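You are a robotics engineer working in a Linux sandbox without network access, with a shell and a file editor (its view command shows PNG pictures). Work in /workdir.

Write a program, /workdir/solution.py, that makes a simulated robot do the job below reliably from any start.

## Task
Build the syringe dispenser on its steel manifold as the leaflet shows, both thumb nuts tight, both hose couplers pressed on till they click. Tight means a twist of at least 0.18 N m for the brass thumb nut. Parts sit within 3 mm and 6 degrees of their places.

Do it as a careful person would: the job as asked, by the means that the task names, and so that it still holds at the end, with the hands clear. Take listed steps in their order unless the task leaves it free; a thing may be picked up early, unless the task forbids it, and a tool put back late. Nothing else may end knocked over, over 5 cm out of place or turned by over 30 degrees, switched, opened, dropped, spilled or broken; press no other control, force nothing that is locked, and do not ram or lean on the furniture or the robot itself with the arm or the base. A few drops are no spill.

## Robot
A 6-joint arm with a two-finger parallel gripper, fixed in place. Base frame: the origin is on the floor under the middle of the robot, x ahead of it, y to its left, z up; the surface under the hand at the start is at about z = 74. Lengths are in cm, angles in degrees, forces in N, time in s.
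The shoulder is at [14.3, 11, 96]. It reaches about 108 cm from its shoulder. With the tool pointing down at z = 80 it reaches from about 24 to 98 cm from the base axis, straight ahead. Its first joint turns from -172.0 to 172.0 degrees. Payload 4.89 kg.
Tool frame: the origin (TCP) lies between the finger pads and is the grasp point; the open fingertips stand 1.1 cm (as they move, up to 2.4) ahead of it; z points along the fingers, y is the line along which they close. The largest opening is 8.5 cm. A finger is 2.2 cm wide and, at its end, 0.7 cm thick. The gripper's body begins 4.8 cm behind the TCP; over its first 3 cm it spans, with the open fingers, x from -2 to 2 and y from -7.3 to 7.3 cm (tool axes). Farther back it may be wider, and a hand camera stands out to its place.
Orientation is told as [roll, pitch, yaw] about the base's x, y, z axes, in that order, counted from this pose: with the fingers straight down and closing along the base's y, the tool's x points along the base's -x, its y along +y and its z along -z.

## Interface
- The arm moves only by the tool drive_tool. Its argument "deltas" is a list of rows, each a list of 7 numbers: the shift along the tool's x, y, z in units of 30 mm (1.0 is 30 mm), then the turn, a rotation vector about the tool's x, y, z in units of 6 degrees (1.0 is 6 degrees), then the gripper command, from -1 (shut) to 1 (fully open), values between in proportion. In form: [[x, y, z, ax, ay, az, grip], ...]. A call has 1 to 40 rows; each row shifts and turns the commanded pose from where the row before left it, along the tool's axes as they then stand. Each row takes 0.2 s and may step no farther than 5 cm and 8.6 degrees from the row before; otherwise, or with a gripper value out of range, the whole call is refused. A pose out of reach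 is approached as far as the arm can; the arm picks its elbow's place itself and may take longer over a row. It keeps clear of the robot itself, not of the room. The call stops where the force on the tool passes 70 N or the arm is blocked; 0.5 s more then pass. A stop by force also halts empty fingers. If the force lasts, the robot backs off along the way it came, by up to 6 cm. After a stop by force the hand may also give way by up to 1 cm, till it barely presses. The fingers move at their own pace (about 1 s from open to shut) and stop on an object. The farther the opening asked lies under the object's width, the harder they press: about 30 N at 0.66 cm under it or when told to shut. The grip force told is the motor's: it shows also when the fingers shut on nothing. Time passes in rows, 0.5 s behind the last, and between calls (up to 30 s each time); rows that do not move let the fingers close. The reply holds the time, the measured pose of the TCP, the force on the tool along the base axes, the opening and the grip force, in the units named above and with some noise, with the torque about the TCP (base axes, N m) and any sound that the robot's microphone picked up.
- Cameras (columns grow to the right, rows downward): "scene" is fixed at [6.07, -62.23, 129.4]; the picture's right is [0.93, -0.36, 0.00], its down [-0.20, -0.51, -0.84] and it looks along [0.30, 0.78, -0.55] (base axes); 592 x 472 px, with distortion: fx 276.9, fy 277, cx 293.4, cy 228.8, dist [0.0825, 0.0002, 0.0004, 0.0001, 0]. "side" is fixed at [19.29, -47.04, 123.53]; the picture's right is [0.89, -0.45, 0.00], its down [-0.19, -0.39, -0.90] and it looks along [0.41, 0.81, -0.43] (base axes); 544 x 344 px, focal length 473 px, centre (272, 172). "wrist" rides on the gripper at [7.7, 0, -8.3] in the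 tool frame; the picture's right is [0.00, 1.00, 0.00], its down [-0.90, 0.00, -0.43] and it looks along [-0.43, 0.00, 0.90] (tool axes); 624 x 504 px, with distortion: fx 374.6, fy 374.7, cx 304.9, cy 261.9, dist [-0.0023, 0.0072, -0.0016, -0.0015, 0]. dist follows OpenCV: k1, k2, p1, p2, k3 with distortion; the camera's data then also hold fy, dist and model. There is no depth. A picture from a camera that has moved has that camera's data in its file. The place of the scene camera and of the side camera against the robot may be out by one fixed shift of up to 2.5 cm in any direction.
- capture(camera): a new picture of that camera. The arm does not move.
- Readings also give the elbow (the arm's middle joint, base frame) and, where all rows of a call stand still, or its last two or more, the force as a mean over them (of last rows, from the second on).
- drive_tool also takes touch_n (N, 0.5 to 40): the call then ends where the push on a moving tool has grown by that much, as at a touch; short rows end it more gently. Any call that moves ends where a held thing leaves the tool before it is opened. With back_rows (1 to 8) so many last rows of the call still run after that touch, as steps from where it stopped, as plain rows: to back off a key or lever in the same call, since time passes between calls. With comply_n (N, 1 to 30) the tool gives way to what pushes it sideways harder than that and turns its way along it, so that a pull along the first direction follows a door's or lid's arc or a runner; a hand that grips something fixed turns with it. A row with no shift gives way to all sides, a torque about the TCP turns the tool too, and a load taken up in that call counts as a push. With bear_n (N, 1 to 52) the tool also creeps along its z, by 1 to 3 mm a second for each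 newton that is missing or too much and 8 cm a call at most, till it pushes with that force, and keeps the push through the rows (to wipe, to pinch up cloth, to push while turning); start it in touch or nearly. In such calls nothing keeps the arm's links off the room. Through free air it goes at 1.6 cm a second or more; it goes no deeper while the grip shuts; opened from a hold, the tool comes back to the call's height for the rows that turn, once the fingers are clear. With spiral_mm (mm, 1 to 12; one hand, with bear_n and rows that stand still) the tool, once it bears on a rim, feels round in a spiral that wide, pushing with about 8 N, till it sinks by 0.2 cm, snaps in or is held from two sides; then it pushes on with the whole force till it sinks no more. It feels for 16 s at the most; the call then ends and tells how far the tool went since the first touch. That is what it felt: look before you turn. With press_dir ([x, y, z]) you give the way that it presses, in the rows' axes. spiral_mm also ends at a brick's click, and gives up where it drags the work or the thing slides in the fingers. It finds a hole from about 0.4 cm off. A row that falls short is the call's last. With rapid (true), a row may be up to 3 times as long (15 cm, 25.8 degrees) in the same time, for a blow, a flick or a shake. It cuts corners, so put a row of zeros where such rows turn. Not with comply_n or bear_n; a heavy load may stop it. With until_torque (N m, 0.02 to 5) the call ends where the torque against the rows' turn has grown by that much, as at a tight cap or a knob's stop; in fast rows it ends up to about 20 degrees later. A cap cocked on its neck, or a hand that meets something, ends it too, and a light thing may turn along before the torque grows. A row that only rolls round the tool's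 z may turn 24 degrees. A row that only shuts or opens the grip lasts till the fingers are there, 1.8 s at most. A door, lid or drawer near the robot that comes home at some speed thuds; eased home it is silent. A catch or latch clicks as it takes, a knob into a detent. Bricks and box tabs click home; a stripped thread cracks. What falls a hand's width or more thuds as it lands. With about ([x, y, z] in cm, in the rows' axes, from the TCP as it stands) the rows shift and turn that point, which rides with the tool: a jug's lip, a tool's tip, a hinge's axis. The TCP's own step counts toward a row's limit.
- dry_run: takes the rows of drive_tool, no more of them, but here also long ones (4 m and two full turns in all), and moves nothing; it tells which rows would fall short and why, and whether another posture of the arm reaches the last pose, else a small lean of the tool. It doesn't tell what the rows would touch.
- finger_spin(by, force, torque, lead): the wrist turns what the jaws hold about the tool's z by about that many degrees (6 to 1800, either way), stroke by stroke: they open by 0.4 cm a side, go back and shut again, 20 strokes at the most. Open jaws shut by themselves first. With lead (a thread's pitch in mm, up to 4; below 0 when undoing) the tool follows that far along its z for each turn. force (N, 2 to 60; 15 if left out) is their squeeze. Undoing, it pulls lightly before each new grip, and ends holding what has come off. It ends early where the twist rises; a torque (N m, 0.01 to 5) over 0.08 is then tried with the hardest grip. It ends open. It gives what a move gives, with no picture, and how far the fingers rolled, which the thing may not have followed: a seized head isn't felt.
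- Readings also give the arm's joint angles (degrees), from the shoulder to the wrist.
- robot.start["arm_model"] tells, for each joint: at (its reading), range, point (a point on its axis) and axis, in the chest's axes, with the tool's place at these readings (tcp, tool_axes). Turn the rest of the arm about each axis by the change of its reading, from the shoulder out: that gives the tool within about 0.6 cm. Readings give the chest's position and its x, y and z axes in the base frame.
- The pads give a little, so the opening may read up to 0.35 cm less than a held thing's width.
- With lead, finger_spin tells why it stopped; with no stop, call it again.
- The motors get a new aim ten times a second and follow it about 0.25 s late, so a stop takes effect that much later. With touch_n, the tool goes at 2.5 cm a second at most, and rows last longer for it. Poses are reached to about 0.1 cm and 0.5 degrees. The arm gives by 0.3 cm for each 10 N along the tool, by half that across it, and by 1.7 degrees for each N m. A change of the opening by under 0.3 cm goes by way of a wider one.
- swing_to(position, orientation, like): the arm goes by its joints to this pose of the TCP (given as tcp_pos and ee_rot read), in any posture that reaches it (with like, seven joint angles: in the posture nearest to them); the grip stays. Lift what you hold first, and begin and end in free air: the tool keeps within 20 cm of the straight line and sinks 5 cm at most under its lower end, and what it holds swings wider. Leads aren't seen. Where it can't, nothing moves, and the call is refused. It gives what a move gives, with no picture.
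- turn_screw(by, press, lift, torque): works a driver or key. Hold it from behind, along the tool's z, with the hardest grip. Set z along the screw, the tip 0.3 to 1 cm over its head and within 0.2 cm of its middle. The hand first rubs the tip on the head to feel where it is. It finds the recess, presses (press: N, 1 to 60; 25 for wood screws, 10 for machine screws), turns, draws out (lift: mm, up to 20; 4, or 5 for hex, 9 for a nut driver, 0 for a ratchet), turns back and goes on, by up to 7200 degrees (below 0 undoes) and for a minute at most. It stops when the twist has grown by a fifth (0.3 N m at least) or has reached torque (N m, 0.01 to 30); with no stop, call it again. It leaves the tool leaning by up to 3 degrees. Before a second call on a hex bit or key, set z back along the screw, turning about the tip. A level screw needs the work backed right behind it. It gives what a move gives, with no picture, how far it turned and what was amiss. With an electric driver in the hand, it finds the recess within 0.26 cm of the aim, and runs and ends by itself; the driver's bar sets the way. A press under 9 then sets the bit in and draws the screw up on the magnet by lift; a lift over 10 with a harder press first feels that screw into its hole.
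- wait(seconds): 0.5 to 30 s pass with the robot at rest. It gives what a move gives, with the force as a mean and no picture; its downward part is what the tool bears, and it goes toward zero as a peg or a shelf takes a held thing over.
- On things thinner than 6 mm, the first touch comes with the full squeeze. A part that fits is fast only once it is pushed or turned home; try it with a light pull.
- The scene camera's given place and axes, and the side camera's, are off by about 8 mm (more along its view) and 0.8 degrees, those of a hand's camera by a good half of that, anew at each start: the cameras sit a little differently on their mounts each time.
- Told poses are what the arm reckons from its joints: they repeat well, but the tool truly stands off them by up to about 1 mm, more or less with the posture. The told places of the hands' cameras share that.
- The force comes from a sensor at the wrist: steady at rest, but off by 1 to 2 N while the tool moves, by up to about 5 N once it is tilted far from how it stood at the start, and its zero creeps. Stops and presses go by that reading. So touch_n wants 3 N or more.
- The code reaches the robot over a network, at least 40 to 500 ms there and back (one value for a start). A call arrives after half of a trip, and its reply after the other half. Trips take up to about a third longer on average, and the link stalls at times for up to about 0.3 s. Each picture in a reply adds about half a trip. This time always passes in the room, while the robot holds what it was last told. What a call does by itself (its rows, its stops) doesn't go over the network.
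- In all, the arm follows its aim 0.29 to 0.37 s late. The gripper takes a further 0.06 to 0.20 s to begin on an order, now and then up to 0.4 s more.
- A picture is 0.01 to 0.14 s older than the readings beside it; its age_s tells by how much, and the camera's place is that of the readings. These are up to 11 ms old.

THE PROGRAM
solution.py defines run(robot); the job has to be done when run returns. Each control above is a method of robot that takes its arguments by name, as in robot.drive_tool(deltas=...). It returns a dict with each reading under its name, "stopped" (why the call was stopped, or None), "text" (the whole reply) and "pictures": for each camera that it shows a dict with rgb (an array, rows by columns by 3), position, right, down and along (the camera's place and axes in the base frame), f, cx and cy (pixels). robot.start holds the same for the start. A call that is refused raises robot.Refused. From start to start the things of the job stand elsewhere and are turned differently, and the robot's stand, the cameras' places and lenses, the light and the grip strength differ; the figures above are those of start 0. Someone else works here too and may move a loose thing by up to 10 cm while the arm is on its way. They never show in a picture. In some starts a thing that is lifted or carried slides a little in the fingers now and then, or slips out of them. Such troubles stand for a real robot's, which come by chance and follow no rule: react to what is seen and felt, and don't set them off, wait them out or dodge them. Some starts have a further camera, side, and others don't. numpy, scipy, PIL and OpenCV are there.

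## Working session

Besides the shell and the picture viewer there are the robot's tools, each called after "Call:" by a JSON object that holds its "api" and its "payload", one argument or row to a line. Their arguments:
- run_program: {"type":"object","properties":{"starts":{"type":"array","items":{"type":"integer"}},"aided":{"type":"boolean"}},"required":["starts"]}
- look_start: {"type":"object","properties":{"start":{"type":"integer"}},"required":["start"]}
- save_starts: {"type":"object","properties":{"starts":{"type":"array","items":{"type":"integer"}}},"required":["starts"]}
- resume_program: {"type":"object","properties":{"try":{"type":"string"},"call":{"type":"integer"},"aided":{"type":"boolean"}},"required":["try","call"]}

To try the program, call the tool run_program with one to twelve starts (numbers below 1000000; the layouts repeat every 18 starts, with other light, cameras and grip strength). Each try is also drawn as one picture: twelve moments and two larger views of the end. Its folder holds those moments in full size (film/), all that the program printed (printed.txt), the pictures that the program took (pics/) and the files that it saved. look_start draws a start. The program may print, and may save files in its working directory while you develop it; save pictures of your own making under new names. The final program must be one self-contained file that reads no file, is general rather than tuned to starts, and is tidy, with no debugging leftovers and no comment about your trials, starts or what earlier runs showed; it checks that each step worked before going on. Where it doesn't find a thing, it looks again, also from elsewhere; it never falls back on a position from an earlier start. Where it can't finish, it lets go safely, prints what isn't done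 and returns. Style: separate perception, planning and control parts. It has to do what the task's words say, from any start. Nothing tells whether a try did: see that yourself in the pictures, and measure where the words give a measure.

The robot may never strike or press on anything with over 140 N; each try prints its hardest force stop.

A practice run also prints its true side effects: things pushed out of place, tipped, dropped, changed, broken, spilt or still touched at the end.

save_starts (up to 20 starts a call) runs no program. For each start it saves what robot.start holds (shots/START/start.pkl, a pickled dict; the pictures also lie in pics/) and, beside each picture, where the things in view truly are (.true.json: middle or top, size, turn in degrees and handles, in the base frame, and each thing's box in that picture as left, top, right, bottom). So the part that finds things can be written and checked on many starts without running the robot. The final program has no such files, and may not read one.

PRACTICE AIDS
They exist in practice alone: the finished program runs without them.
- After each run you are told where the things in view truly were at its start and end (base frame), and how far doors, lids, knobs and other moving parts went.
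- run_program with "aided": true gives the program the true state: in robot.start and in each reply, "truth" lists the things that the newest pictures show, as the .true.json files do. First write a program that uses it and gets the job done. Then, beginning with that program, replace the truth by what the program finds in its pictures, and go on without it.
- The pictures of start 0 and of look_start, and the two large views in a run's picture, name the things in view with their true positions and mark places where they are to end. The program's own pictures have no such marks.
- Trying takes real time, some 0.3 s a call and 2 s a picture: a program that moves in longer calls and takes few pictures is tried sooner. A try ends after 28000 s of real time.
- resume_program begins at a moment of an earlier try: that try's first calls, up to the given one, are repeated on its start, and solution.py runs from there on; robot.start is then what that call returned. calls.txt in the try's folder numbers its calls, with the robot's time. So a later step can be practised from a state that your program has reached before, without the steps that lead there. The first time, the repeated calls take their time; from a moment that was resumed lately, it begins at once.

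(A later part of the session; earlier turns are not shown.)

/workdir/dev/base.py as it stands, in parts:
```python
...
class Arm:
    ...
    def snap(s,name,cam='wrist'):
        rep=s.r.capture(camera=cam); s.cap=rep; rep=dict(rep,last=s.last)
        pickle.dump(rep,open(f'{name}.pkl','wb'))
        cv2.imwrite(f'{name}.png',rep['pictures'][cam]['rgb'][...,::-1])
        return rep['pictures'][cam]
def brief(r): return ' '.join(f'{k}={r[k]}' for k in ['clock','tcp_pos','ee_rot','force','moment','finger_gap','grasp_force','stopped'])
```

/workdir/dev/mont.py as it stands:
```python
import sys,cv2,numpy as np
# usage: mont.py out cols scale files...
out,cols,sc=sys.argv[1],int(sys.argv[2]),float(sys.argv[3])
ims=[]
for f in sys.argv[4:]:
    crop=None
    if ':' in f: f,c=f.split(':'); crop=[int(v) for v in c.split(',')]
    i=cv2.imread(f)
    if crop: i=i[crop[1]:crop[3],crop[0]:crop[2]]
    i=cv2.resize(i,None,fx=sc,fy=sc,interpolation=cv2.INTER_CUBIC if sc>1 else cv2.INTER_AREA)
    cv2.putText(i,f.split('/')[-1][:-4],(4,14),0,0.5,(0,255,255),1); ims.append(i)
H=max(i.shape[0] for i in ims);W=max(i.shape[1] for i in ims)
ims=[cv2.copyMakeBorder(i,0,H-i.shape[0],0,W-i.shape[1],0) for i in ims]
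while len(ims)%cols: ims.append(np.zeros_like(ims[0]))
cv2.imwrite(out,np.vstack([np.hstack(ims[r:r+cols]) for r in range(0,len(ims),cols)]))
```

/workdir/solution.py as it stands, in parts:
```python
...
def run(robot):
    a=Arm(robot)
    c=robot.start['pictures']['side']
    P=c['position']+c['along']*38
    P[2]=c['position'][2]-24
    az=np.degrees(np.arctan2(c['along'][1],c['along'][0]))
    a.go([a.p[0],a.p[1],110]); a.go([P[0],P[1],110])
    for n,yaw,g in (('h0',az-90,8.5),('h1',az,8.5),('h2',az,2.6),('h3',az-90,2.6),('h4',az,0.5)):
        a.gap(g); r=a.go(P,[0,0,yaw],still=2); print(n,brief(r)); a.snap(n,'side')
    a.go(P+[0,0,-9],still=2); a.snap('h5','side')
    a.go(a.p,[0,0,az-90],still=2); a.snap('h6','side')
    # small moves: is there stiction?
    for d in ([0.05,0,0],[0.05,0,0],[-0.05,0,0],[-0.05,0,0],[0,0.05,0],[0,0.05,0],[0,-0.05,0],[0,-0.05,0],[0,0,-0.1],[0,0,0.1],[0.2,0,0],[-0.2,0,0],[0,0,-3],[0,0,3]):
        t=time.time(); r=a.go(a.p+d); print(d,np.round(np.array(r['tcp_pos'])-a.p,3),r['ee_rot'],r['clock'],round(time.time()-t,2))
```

View /tmp/v1.png

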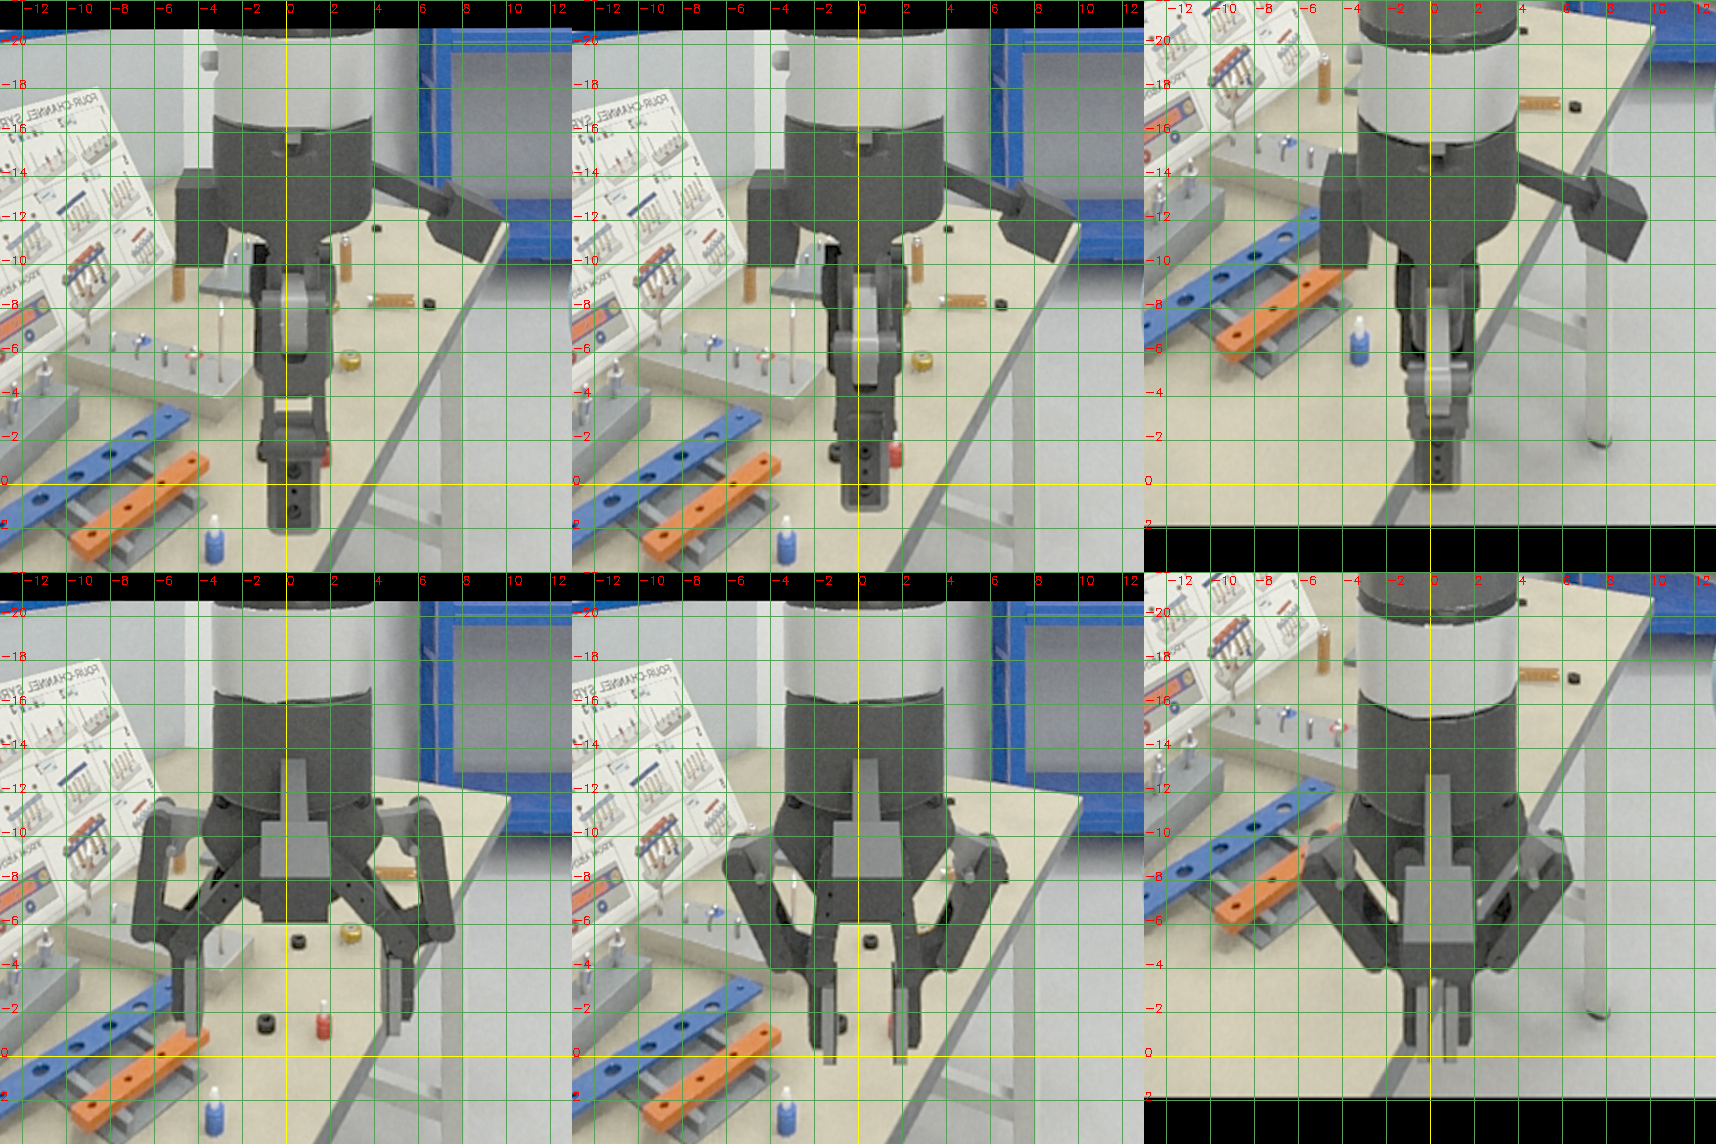

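```bash
cd /workdir/runs/005_start4; python3 ../../dev/mont.py /tmp/v1.png 4 3.2 m3.png:180,150,320,290 p1.png:180,170,320,310 b1.png:240,180,380,320 b1.png:160,200,300,340 b1.png:450,170,590,310 b0.png:240,170,380,310 m4.png:180,160,320,300 m4.png:470,190,610,330
```

```text
(no output)
```

View /tmp/v1.png

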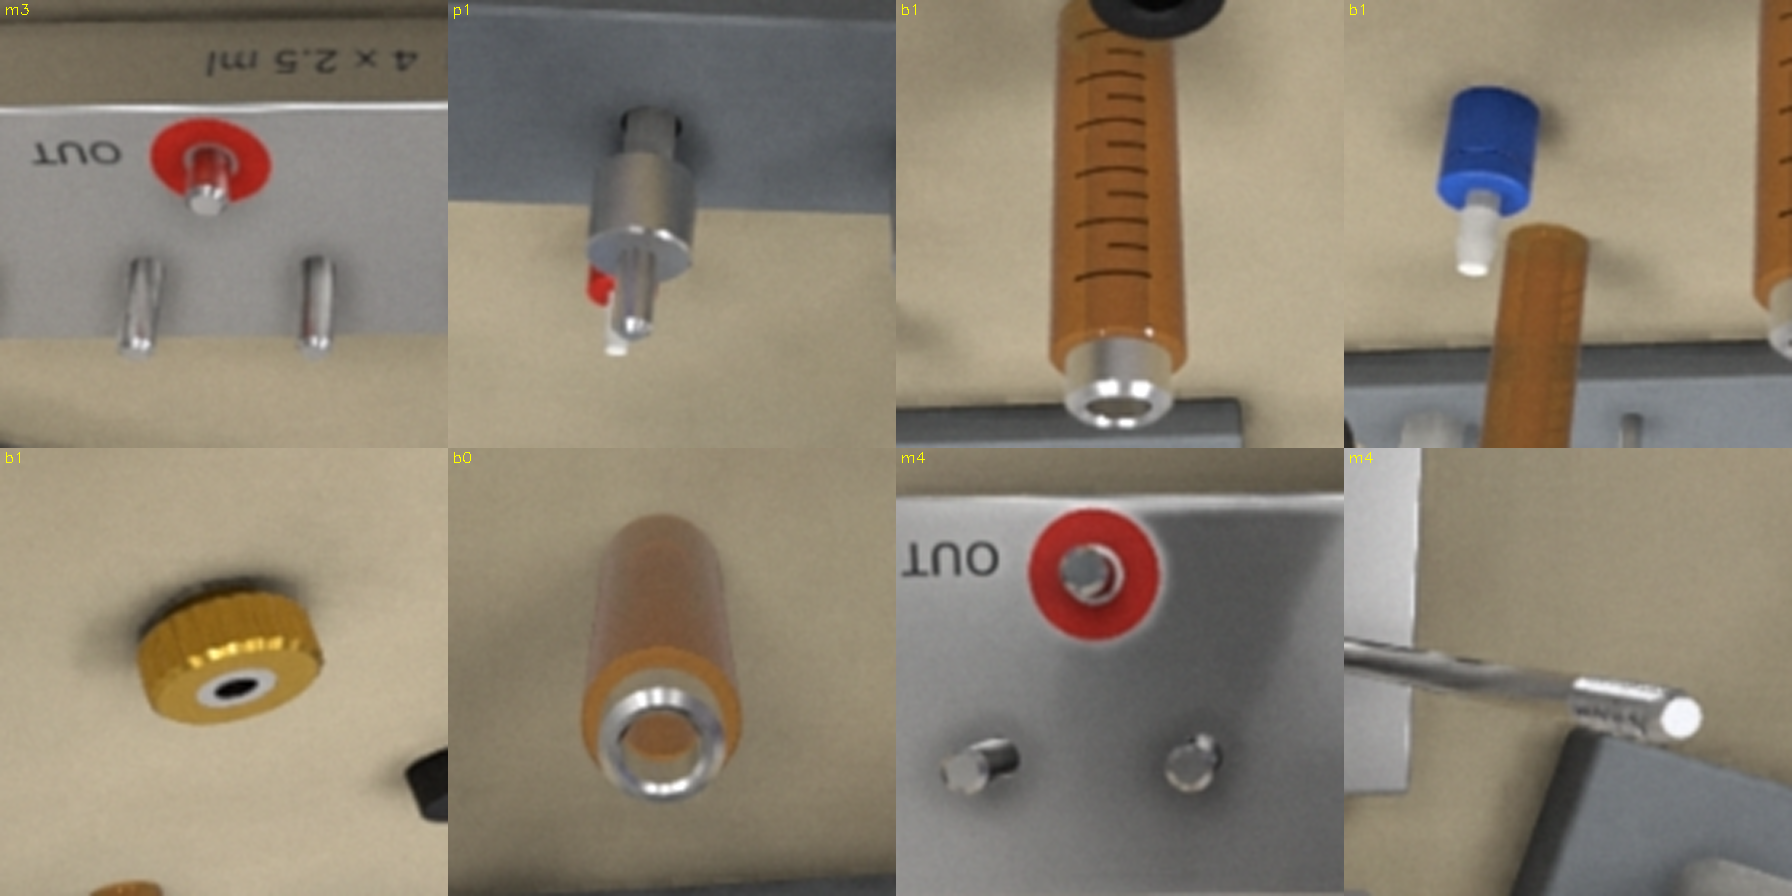

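```bash
mkdir -p /workdir/dev/src && cd /workdir/dev && cat > meas_core.py <<'EOF'
import numpy as np, cv2, pickle
from scipy.spatial.transform import Rotation as Rot
from scipy.optimize import least_squares
from scipy.ndimage import map_coordinates
R0=np.diag([-1.,1,-1])
def rz(a): return Rot.from_euler('z',a,degrees=True).as_matrix()
class View:
    def __init__(s,f):
        d=pickle.load(open(f,'rb')); c=d['pictures']['wrist']; s.name=f; s.last=d.get('last',d)
        s.rgb=c['rgb']; I=s.rgb.astype('f4'); 
        s.F=np.dstack([I.mean(2),1.2*(I[...,0]-I[...,1]),1.2*(I[...,2]-I[...,:2].mean(2))])
        s.F=cv2.GaussianBlur(s.F,(0,0),0.6)
        s.C=Rot.from_matrix(np.array([c['right'],c['down'],c['along']]).T).as_matrix(); s.p=np.array(c['position'],float); s.c=c
        s.gap=s.last['finger_gap']
        s.Rt=Rot.from_euler('xyz',s.last['ee_rot'],degrees=True).as_matrix()@R0; s.pt=np.array(s.last['tcp_pos'])
    def pose(s,m): return s.C@Rot.from_rotvec(m[3:6],degrees=True).as_matrix(), s.p+s.C@m[:3]
    def proj(s,P,m):
        C,p=s.pose(m); Q=(P-p)@C; x=Q[:,0]/Q[:,2]; y=Q[:,1]/Q[:,2]; k1,k2,p1,p2,k3=s.c['dist']; r=x*x+y*y
        g=1+r*(k1+r*(k2+r*k3))
        return np.c_[s.c['f']*(x*g+2*p1*x*y+p2*(r+2*x*x))+s.c['cx'], s.c['fy']*(y*g+p1*(r+2*y*y)+2*p2*x*y)+s.c['cy']]
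def circ(x,y,z,r,n=24):
    a=np.arange(n)*2*np.pi/n
    return np.c_[x+r*np.cos(a),y+r*np.sin(a),z+0*a],np.c_[-np.sin(a),np.cos(a),0*a]
def line(a,b,n=12):
    a=np.array(a,float);b=np.array(b,float);t=(np.arange(n)+.5)/n
    return a+t[:,None]*(b-a),np.tile((b-a)/np.linalg.norm(b-a),(n,1))
def edges(prims,eye):
    E=[]
    for p in prims:
        if p[0]=='o': E.append(circ(*p[1:5]))
        elif p[0]=='c':
            _,x,y,z0,z1,r=p[:6]; opt=p[6] if len(p)>6 else 'tbs'
            if 't' in opt:E.append(circ(x,y,z1,r))
            if 'b' in opt:E.append(circ(x,y,z0,r))
            d=np.hypot(eye[0]-x,eye[1]-y); a0=np.arctan2(eye[1]-y,eye[0]-x); da=np.arccos(min(r/d,1))
            if 's' in opt:
              for a in (a0+da,a0-da): E.append(line([x+r*np.cos(a),y+r*np.sin(a),z0],[x+r*np.cos(a),y+r*np.sin(a),z1],8))
        elif p[0]=='b':
            _,x0,x1,y0,y1,z0,z1=p[:7]; opt=p[7] if len(p)>7 else 'tbs'
            c=[(x0,y0),(x1,y0),(x1,y1),(x0,y1)]
            for i in range(4):
                if 't' in opt:E.append(line([*c[i],z1],[*c[(i+1)%4],z1],16))
                if 'b' in opt:E.append(line([*c[i],z0],[*c[(i+1)%4],z0],16))
                if 's' in opt:E.append(line([*c[i],z0],[*c[i],z1],6))
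    return np.vstack([e[0] for e in E]),np.vstack([e[1] for e in E])
def hidden(P,eye,prims,sh=0.015):
    D=eye-P; H=np.zeros(len(P),bool)
    with np.errstate(all='ignore'):
      for p in prims:
        if p[0]=='c':
            _,x,y,z0,z1,r=p[:6]; r=r-sh*.3
            a=(D[:,:2]**2).sum(1); o=P[:,:2]-[x,y]; b=(o*D[:,:2]).sum(1); disc=b*b-a*((o*o).sum(1)-r*r)
            lo=(-b-np.sqrt(disc))/a; hi=(-b+np.sqrt(disc))/a
            ta=(z0+sh-P[:,2])/D[:,2]; tb=(z1-sh-P[:,2])/D[:,2]
            H|=np.maximum(np.maximum(lo,np.minimum(ta,tb)),0)<np.minimum(np.minimum(hi,np.maximum(ta,tb)),1)
        elif p[0]=='b':
            A=np.array(p[1:7:2])+sh;B=np.array(p[2:7:2])-sh
            ta=(A-P)/D;tb=(B-P)/D
            H|=np.maximum(np.minimum(ta,tb).max(1),0)<np.minimum(np.maximum(ta,tb).min(1),1)
    return H
def search(v,uv,nrm,reach):
    s=np.arange(-reach-1,reach+1.01,0.5); tan=np.c_[-nrm[:,1],nrm[:,0]]
    pr=0
    for k in (-1,0,1):
        q=uv[:,None]+s[None,:,None]*nrm[:,None]+k*tan[:,None]
        pr=pr+cv2.remap(v.F,q[...,0].astype('f4'),q[...,1].astype('f4'),cv2.INTER_CUBIC)/3
    g=np.linalg.norm(pr[:,2:]-pr[:,:-2],axis=2); s=s[1:-1]
    pk=(g[:,1:-1]>=g[:,:-2])&(g[:,1:-1]>g[:,2:])
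    sc=np.where(pk,g[:,1:-1]*np.exp(-0.5*(s[1:-1]/reach)**2),0); i=sc.argmax(1)+1; n=np.arange(len(uv))
    a,b,c=g[n,i-1],g[n,i],g[n,i+1]
    off=s[i]+0.25*(a-c)/np.minimum(a-2*b+c,-1e-6)
    return off,np.where(sc.max(1)>0,b,0)
def solve(items,par,free,reaches=(8,5,3,2,2),prior=None,draw=None):
    """items: list of (view, fn(par,view)->(prims,R,t)); par: dict"""
    M=['mx','my','mz','ma','mb','mc']
    def pts(par,v,fn):
        prims,R,t=fn(par,v); m=np.array([par[k] for k in M]); eye=(v.pose(m)[1]-t)@R
        P,T=edges(prims,eye); return prims,P,T,eye,R,t,m
    for reach in reaches:
        obs=[]
        for v,fn in items:
            prims,P,T,eye,R,t,m=pts(par,v,fn); W=P@R.T+t
            uv=v.proj(W,m); tn=v.proj(W+0.01*T@R.T,m)-uv; ln=np.linalg.norm(tn,axis=1); tn/=ln[:,None]; nr=np.c_[-tn[:,1],tn[:,0]]
            ok=~hidden(P,eye,prims)&(uv>6).all(1)&(uv<[618,498]).all(1)
            if 'finger' not in fn.__name__:
                dark=cv2.dilate(((v.rgb.max(2)<75)&(np.arange(504)[:,None]>300)).astype('u1'),np.ones((21,21)))
                ok&=dark[uv[:,1].clip(0,503).astype(int),uv[:,0].clip(0,623).astype(int)]==0
            off,g=search(v,uv,nr,reach); w=np.clip((g-3)/15,0,1)*ok
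            obs.append((uv+off[:,None]*nr,nr,w,ok))
        def res(x):
            q=dict(par,**dict(zip(free,x))); out=[]
            for (v,fn),(tg,nr,w,ok) in zip(items,obs):
                prims,P,T,eye,R,t,m=pts(q,v,fn); k=w>0
                out.append(((v.proj(P[k]@R.T+t,m)-tg[k])*nr[k]).sum(1)*np.sqrt(w[k]))
            out.append(np.array([(q[k]-par[k])*0.3 for k in free]))
            return np.concatenate(out)
        r=least_squares(res,[par[k] for k in free],loss='cauchy',f_scale=max(0.4,reach/4),max_nfev=8)
        par=dict(par,**dict(zip(free,r.x)))
    print('rms med',np.median(abs(r.fun)).round(3),{k:round(par[k],3) for k in free})
    if draw:
        tiles=[]
        for v,fn in items:
            prims,P,T,eye,R,t,m=pts(par,v,fn); uv=v.proj(P@R.T+t,m); uv=uv[~hidden(P,eye,prims)&(uv>0).all(1)&(uv<[623,503]).all(1)]
            if len(uv)==0: continue
            lo=(uv.min(0)-8).clip(0).astype(int); hi=(uv.max(0)+8).astype(int); im=v.rgb[lo[1]:hi[1],lo[0]:hi[0],::-1]
            k=min(draw[1]/im.shape[1],draw[2]/im.shape[0]); im=cv2.resize(im,None,fx=k,fy=k,interpolation=cv2.INTER_CUBIC)
            for q in ((uv-lo+.5)*k-.5): cv2.circle(im,(int(round(q[0])),int(round(q[1]))),1,(0,255,0),-1)
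            im=im[:draw[2],:draw[1]]; tiles.append(cv2.copyMakeBorder(im,0,draw[2]-im.shape[0],0,draw[1]-im.shape[1],0))
        c=draw[3]
        while len(tiles)%c: tiles.append(0*tiles[0])
        cv2.imwrite(draw[0],np.vstack([np.hstack(tiles[i:i+c]) for i in range(0,len(tiles),c)]))
    return par
EOF
cat > meas1.py <<'EOF'
from meas_core import *
D='/workdir/runs/005_start4/'
V={n:View(D+n+'.pkl') for n in 'm0 m1 m2 m3 m4 p0 p1 c0 c1 b0 b1 s0 r0 o0 o1 g4 g2 g0'.split()}
par=dict(mx=0,my=0,mz=0,ma=0,mb=0,mc=0,X=69.3,Y=7.1,Z=74,A=-70,L=10.5,W=3.6,H=2.4,ry=1.4,py=-2.2,px=3.6,rd=1.1,sp=3.6,sx=9.0,sh=2.0,sr=0.35,ph=1.3,pr=0.35,tr=0.3,th=11.2,r2=.25)
def man(p,v):
    pr=[('b',-p['L'],p['L'],-p['W'],p['W'],0,p['H'],'t')]
    for s in (-1,1):
        pr+=[('o',s*p['px'],p['py'],p['H']+.01,p['rd'])]
        pr+=[('c',s*p['sx'],p['ry'],p['H'],p['th']-1.6,p['r2'],'s'),('c',s*p['sx'],p['ry'],p['th']-1.6,p['th'],p['tr'],'ts'),('c',s*p['px'],p['py'],p['H'],p['H']+p['ph'],p['pr'],'ts')]
    for k in (-1.5,-.5,.5,1.5): pr+=[('c',k*p['sp'],p['ry'],p['H'],p['H']+p['sh'],p['sr'],'ts')]
    return pr,rz(p['A']),np.array([p['X'],p['Y'],p['Z']])
if __name__=='__main__':
    it=[(V[n],man) for n in 'm0 m1 m2 m3 m4 g0'.split()]
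    par=solve(it,par,'mx my mz ma mb mc X Y Z A'.split(),reaches=(10,8,5))
    par=solve(it,par,'mx my mz ma mb mc X Y Z A ry py px rd'.split(),reaches=(5,4,3))
    par=solve(it,par,[k for k in par if k not in('H',)],reaches=(3,3,2,2),draw=('/tmp/v1.png',900,400,2))
    pickle.dump(par,open('/tmp/par.pkl','wb'))
EOF
time python3 meas1.py
```

```text
rms med 1.397 {'mx': np.float64(0.087), 'my': np.float64(0.168), 'mz': np.float64(0.272), 'ma': np.float64(0.117), 'mb': np.float64(-0.35), 'mc': np.float64(0.649), 'X': np.float64(69.173), 'Y': np.float64(7.056), 'Z': np.float64(73.975), 'A': np.float64(-70.651)}
rms med 0.579 {'mx': np.float64(0.032), 'my': np.float64(0.154), 'mz': np.float64(0.199), 'ma': np.float64(-0.045), 'mb': np.float64(-0.266), 'mc': np.float64(0.664), 'X': np.float64(69.3), 'Y': np.float64(7.093), 'Z': np.float64(74.103), 'A': np.float64(-69.968), 'ry': np.float64(1.032), 'py': np.float64(-2.223), 'px': np.float64(3.63), 'rd': np.float64(1.141)}
rms med 0.386 {'mx': np.float64(0.083), 'my': np.float64(0.119), 'mz': np.float64(0.102), 'ma': np.float64(-0.151), 'mb': np.float64(-0.359), 'mc': np.float64(0.516), 'X': np.float64(69.289), 'Y': np.float64(7.098), 'Z': np.float64(74.158), 'A': np.float64(-69.789), 'L': np.float64(10.527), 'W': np.float64(3.593), 'ry': np.float64(1.041), 'py': np.float64(-2.219), 'px': np.float64(3.64), 'rd': np.float64(1.144), 'sp': np.float64(3.639), 'sx': np.float64(9.027), 'sh': np.float64(2.011), 'sr': np.float64(0.339), 'ph': np.float64(0.969), 'pr': np.float64(0.405), 'tr': np.float64(0.262), 'th': np.float64(11.143), 'r2': np.float64(0.241)}
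real	0m7.184s
user	0m12.290s
sys	0m0.140s
```

View /tmp/v1.png

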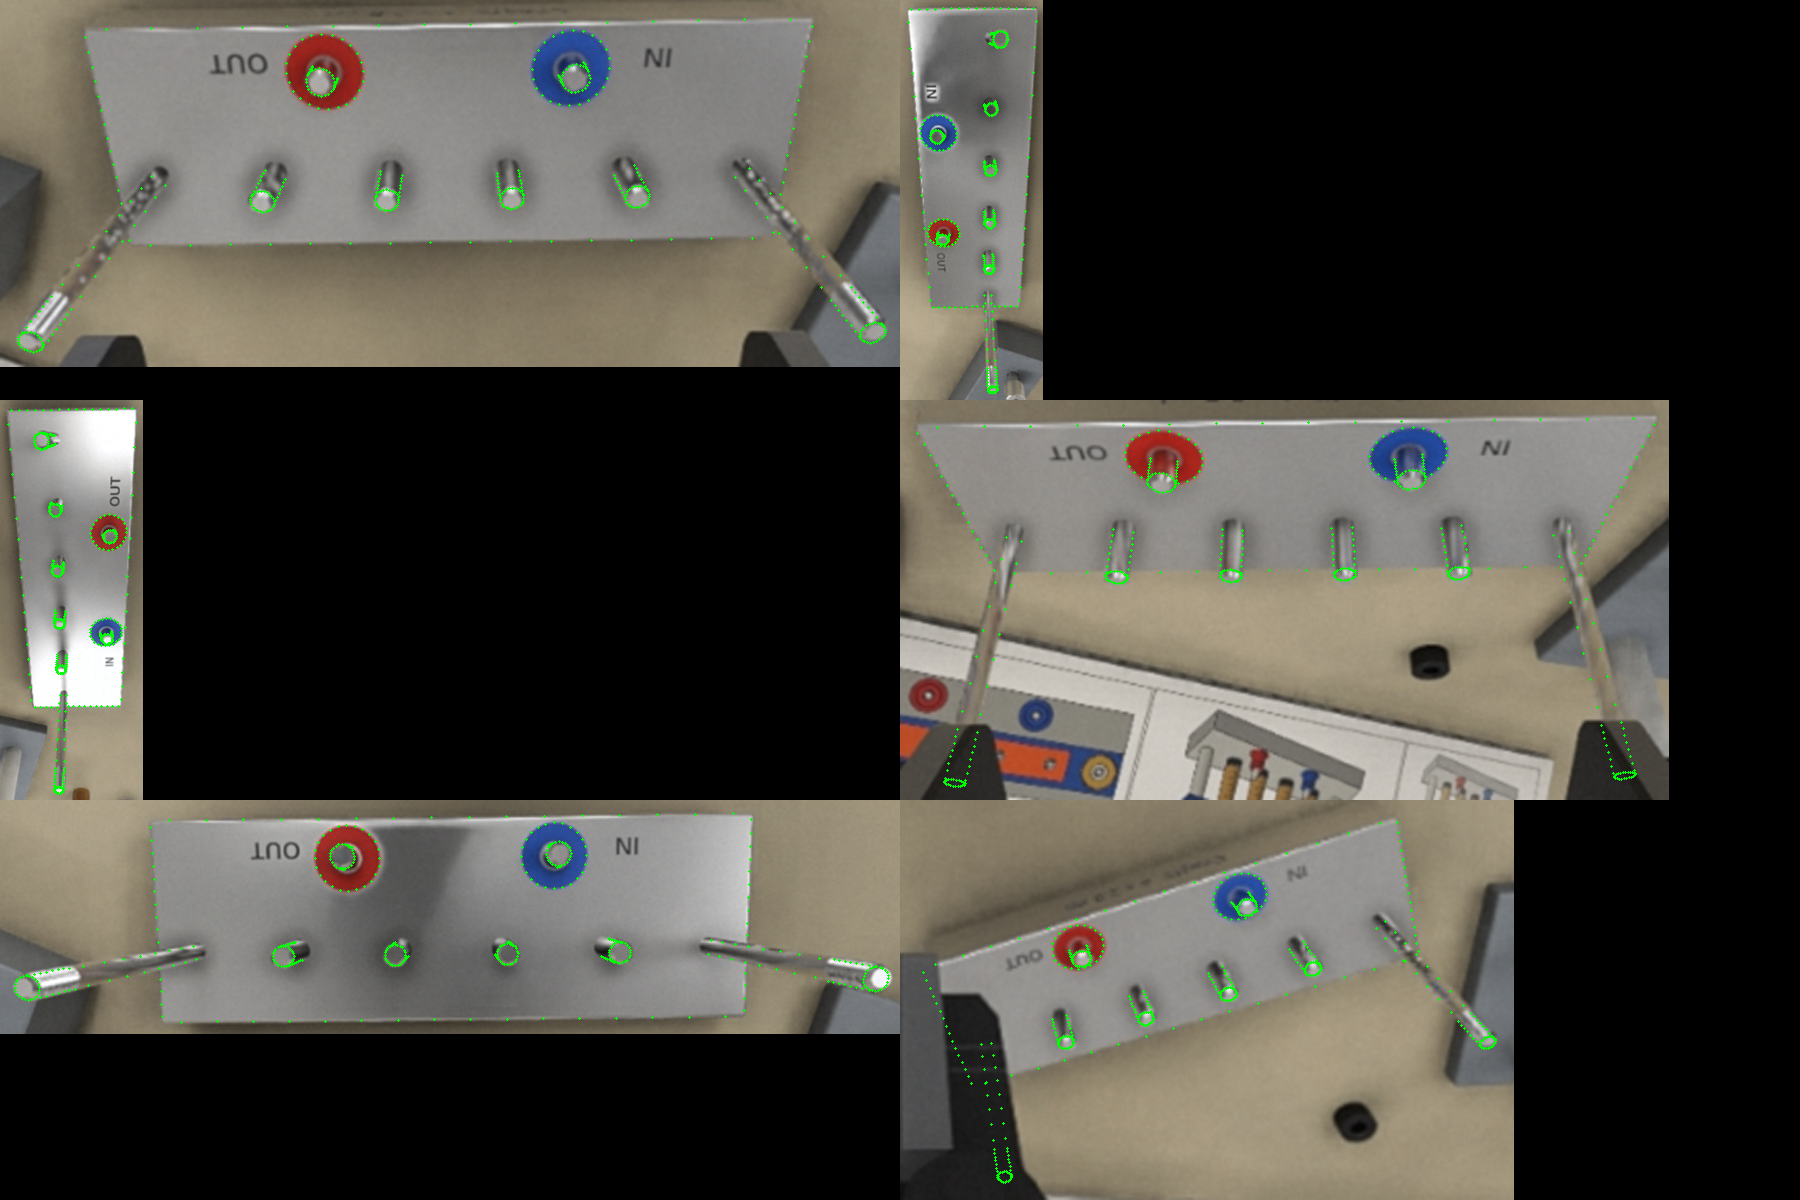

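```bash
cd /workdir/dev && sed -i "s/{k:round(par\[k\],3) for k in free}/{k:float(round(par[k],3)) for k in free}/" meas_core.py && cat > meas2.py <<'EOF'
from meas1 import *
par=pickle.load(open('/tmp/par.pkl','rb'))
par.update(px=3.6,sp=3.6,sx=9.0,L=10.5,W=3.6,ry=1.0,py=-2.2,Z=74.0,H=2.5)
M='mx my mz ma mb mc'.split()
it=[(V[n],man) for n in 'm0 m1 m2 m3 m4 g0'.split()]
par=solve(it,par,M+'X Y A H th rd'.split(),reaches=(3,2,2))
for i in it:
    solve([i],par,'X Y Z A'.split(),reaches=(2,2))
# mount as told
for n in 'm0 m1 m3 p0 c0'.split():
    v=V[n]; print(v.Rt.T@(v.p-v.pt),Rot.from_matrix(v.Rt.T@v.C).as_euler('ZYX',degrees=True))
Cm=Rot.from_matrix([v.Rt.T@v.C for v in V.values()]).mean().as_matrix(); pm=np.mean([v.Rt.T@(v.p-v.pt) for v in V.values()],0)
print(Cm,pm)
par.update(t85=1.1,t4=2.1,t2=2.35,t0=2.4,fw=1.1,ft=0.7,fl=3.75,fx=0,fy=0,fg=0)
def finger(p,v):
    R=v.C@Cm.T; t=v.p-R@pm; g=v.gap/2+p['fg']; z=p[{9:'t85',4:'t4',2:'t2',0:'t0'}[int(round(v.gap))]]
    return [('b',p['fx']-p['fw'],p['fx']+p['fw'],p['fy']+g,p['fy']+g+p['ft'],z-p['fl'],z),('b',p['fx']-p['fw'],p['fx']+p['fw'],p['fy']-g-p['ft'],p['fy']-g,z-p['fl'],z)],R,t
it=[(V[n],finger) for n in 'r0 g4 g2 g0'.split()]
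par=solve(it,par,'t85 t4 t2 t0 fw ft fl fx fy fg'.split(),reaches=(6,4,3,2,2),draw=('/tmp/v1.png',900,400,2))
pickle.dump(par,open('/tmp/par2.pkl','wb'))
EOF
time python3 meas2.py
```

```text
rms med 0.492 {'mx': 0.041, 'my': 0.072, 'mz': 0.232, 'ma': -0.234, 'mb': -0.278, 'mc': 0.587, 'X': 69.296, 'Y': 7.092, 'A': -69.912, 'H': 2.541, 'th': 10.972, 'rd': 1.137}
rms med 0.398 {'X': 69.301, 'Y': 7.084, 'Z': 73.966, 'A': -69.805}
rms med 0.401 {'X': 69.307, 'Y': 7.1, 'Z': 74.032, 'A': -69.884}
rms med 0.506 {'X': 69.302, 'Y': 7.097, 'Z': 73.998, 'A': -70.085}
rms med 0.558 {'X': 69.25, 'Y': 7.071, 'Z': 74.045, 'A': -69.9}
rms med 0.531 {'X': 69.292, 'Y': 7.084, 'Z': 74.0, 'A': -69.932}
rms med 0.314 {'X': 69.311, 'Y': 7.107, 'Z': 73.967, 'A': -69.811}
[ 7.69532941e+00 -4.55415699e-04 -8.26004873e+00] [ 8.99521750e+01 -5.16487526e-02 -2.55110586e+01]
[ 7.69008973  0.01536204 -8.31693357] [ 8.99480928e+01  7.36229965e-04 -2.54965671e+01]
[ 7.70859012  0.02698362 -8.28541551] [ 8.99396112e+01  1.78858922e-02 -2.55161934e+01]
[ 7.69442161  0.0446751  -8.28651798] [ 8.99580795e+01 -4.74250390e-02 -2.54863102e+01]
[ 7.64749795  0.04548797 -8.27989166] [ 8.99563503e+01 -4.00421293e-02 -2.54400890e+01]
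[[ 1.30687780e-03 -9.02884477e-01 -4.29881278e-01]
 [ 9.99999097e-01  1.31408120e-03  2.80107804e-04]
 [ 3.11993918e-04 -4.29881256e-01  9.02885379e-01]] [ 7.68161289  0.01996027 -8.28320554]
rms med 0.2 {'t85': 0.734, 't4': 1.895, 't2': 2.06, 't0': 2.041, 'fw': 1.101, 'ft': 0.664, 'fl': 3.41, 'fx': 0.035, 'fy': -0.024, 'fg': 0.016}
real	0m2.912s
user	0m4.184s
sys	0m0.097s
```

View /tmp/v1.png

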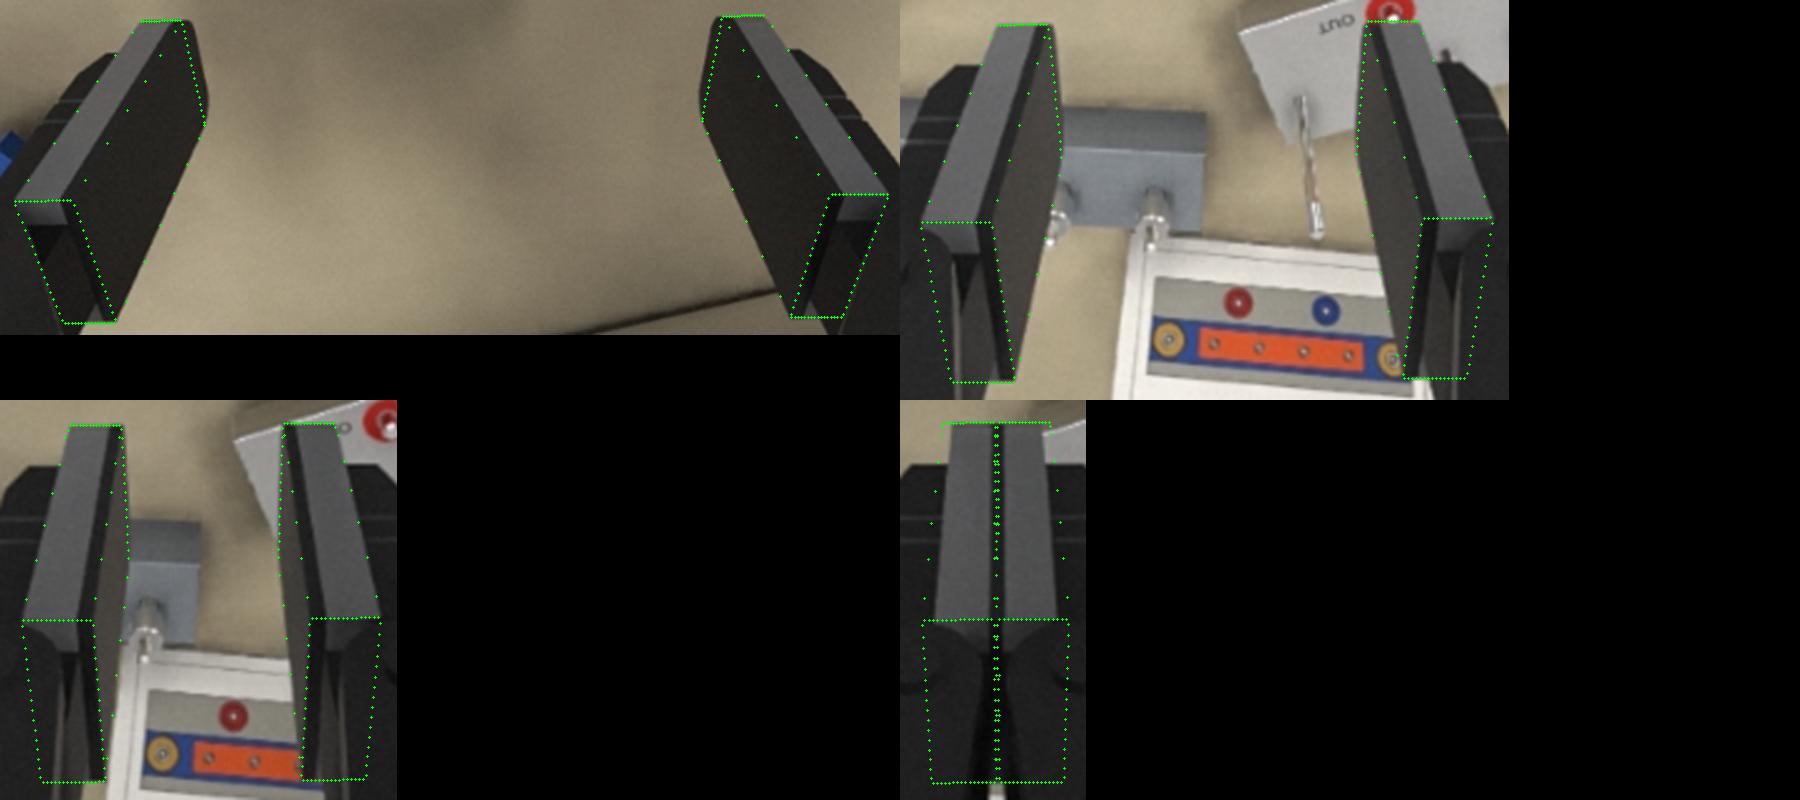

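```bash
cd /workdir/dev && cat > meas3.py <<'EOF'
from meas1 import *
base=pickle.load(open('/tmp/par2.pkl','rb')); base={k:base[k] for k in 'mx my mz ma mb mc'.split()}
for n in ('a0','a1','a2','a3'): V[n]=View(f'/workdir/runs/003_start4/{n}.pkl')
def go(name,fn,views,pose,dims,fixed={},reaches=(6,4),size=(450,330)):
    print(name)
    par=dict(base,Z=74,A=0); par.update(pose); par.update(dims); par.update(fixed)
    it=[(V[n],lambda p,v:(fn(p),rz(p['A']),np.array([p['X'],p['Y'],p['Z']]))) for n in views.split()]
    par=solve(it,par,list(pose),reaches=reaches)
    par=solve(it,par,list(pose)+list(dims),reaches=(4,3,2,2),draw=(f'/tmp/d_{name}.png',*size,len(it)))
go('plate',lambda p:[('b',-p['L'],p['L'],-p['W'],p['W'],p['h']-.6,p['h'])]+[('o',k*p['s'],0,p['h'],p['r']) for k in (-1.5,-.5,.5,1.5)]+[('o',k*p['sx'],0,p['h'],p['r2']) for k in (-1,1)],'c0 c1',dict(X=63.1,Y=-15.8,A=-57),dict(L=10.5,W=1.6,h=2.2,s=3.6,r=.7,r2=.37,sx=9))
go('bar',lambda p:[('b',-p['L'],p['L'],-p['W'],p['W'],p['h']-1,p['h'])]+[('o',k*p['s'],0,p['h'],p['r']) for k in (-1.5,-.5,.5,1.5)],'c0 c1',dict(X=57.2,Y=-19.7,A=-57),dict(L=6.6,W=1.1,h=2.6,s=3.6,r=.38))
go('ring',lambda p:[('c',0,0,0,p['h'],p['r']),('o',0,0,p['h'],p['ri'])],'r0 o1',dict(X=49.7,Y=2.2),dict(h=1.,r=.9,ri=.45))
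go('ring2',lambda p:[('c',0,0,0,p['h'],p['r']),('o',0,0,p['h'],p['ri'])],'b1 o0',dict(X=49.6,Y=36.2),dict(h=1.,r=.9,ri=.45))
go('barrel',lambda p:[('c',0,0,0,p['h'],p['r']),('c',0,0,p['h'],p['h2'],p['r2']),('o',0,0,6.3,p['ri'])],'b0 b1 s0',dict(X=60.6,Y=29.7),dict(h=5.6,r=.85,ri=.42,h2=6.2,r2=.63))
go('barrel2',lambda p:[('c',0,0,0,p['h'],p['r']),('c',0,0,p['h'],p['h2'],p['r2']),('o',0,0,6.3,p['ri'])],'b1 o0',dict(X=51.4,Y=35.6),dict(h=5.6,r=.85,ri=.42,h2=6.2,r2=.63))
go('sleeve',lambda p:[('c',0,0,1.2,p['h'],p['r']),('o',0,0,p['h'],p['ri'])],'s0 m0 b0',dict(X=69,Y=25),dict(h=7.8,r=.75,ri=.35))
def plunger(p): return [('c',0,0,p['z0'],p['z1'],p['r']),('c',0,0,p['z1'],p['z2'],p['r2']),('c',0,0,3.5,p['z0'],p['r3'],'s')]
go('plunger',plunger,'p0 p1 a1',dict(X=78.0,Y=-12.5),dict(z0=4.5,z1=6.0,z2=7.2,r=.78,r2=.3,r3=.4))
go('rack',lambda p:[('b',-p['L'],p['L'],-p['W'],p['W'],0,p['h'])],'p0 p1 a1',dict(X=77.85,Y=-14.8,A=-94),dict(L=9.2,W=2.2,h=3.4),reaches=(14,10,6))
EOF
python3 meas3.py | grep -v "^rms.*'Y': [-0-9.]*}" ; python3 -c "
import cv2,numpy as np
r=lambda n:cv2.imread(f'/tmp/d_{n}.png')
rows=[np.hstack([r('plate'),r('bar')]),np.hstack([r('ring')[:,:450],r('barrel')]),np.hstack([r('barrel2')[:,:450],r('plunger')]),np.hstack([r('sleeve')[:,:450],r('rack')])]
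cv2.imwrite('/tmp/v1.png',np.vstack(rows))"
```

```text
plate
rms med 0.412 {'X': 63.02, 'Y': -15.853, 'A': -56.709}
rms med 0.229 {'X': 63.069, 'Y': -15.827, 'A': -56.7, 'L': 10.537, 'W': 1.594, 'h': 2.136, 's': 3.621, 'r': 0.74, 'r2': 0.365, 'sx': 9.051}
bar
rms med 0.29 {'X': 57.173, 'Y': -19.716, 'A': -56.682}
rms med 0.169 {'X': 57.193, 'Y': -19.704, 'A': -56.665, 'L': 6.621, 'W': 1.112, 'h': 2.565, 's': 3.616, 'r': 0.384}
ring
rms med 0.155 {'X': 49.665, 'Y': 2.164, 'h': 1.055, 'r': 0.938, 'ri': 0.461}
ring2
rms med 0.186 {'X': 49.614, 'Y': 36.219, 'h': 0.92, 'r': 0.946, 'ri': 0.418}
barrel
rms med 0.283 {'X': 60.567, 'Y': 29.697, 'h': 5.634, 'r': 0.892, 'ri': 0.425, 'h2': 6.236, 'r2': 0.672}
barrel2
rms med 0.274 {'X': 51.42, 'Y': 35.639, 'h': 5.562, 'r': 0.901, 'ri': 0.699, 'h2': 6.141, 'r2': 0.665}
sleeve
rms med 0.238 {'X': 68.982, 'Y': 25.04, 'h': 7.727, 'r': 0.81, 'ri': 0.352}
plunger
rms med 0.287 {'X': 77.945, 'Y': -12.529, 'z0': 4.528, 'z1': 5.873, 'z2': 7.051, 'r': 0.793, 'r2': 0.264, 'r3': 0.376}
rack
rms med 0.9 {'X': 77.474, 'Y': -14.751, 'A': -93.972}
rms med 0.145 {'X': 77.513, 'Y': -14.803, 'A': -93.876, 'L': 9.343, 'W': 2.193, 'h': 3.279}
```

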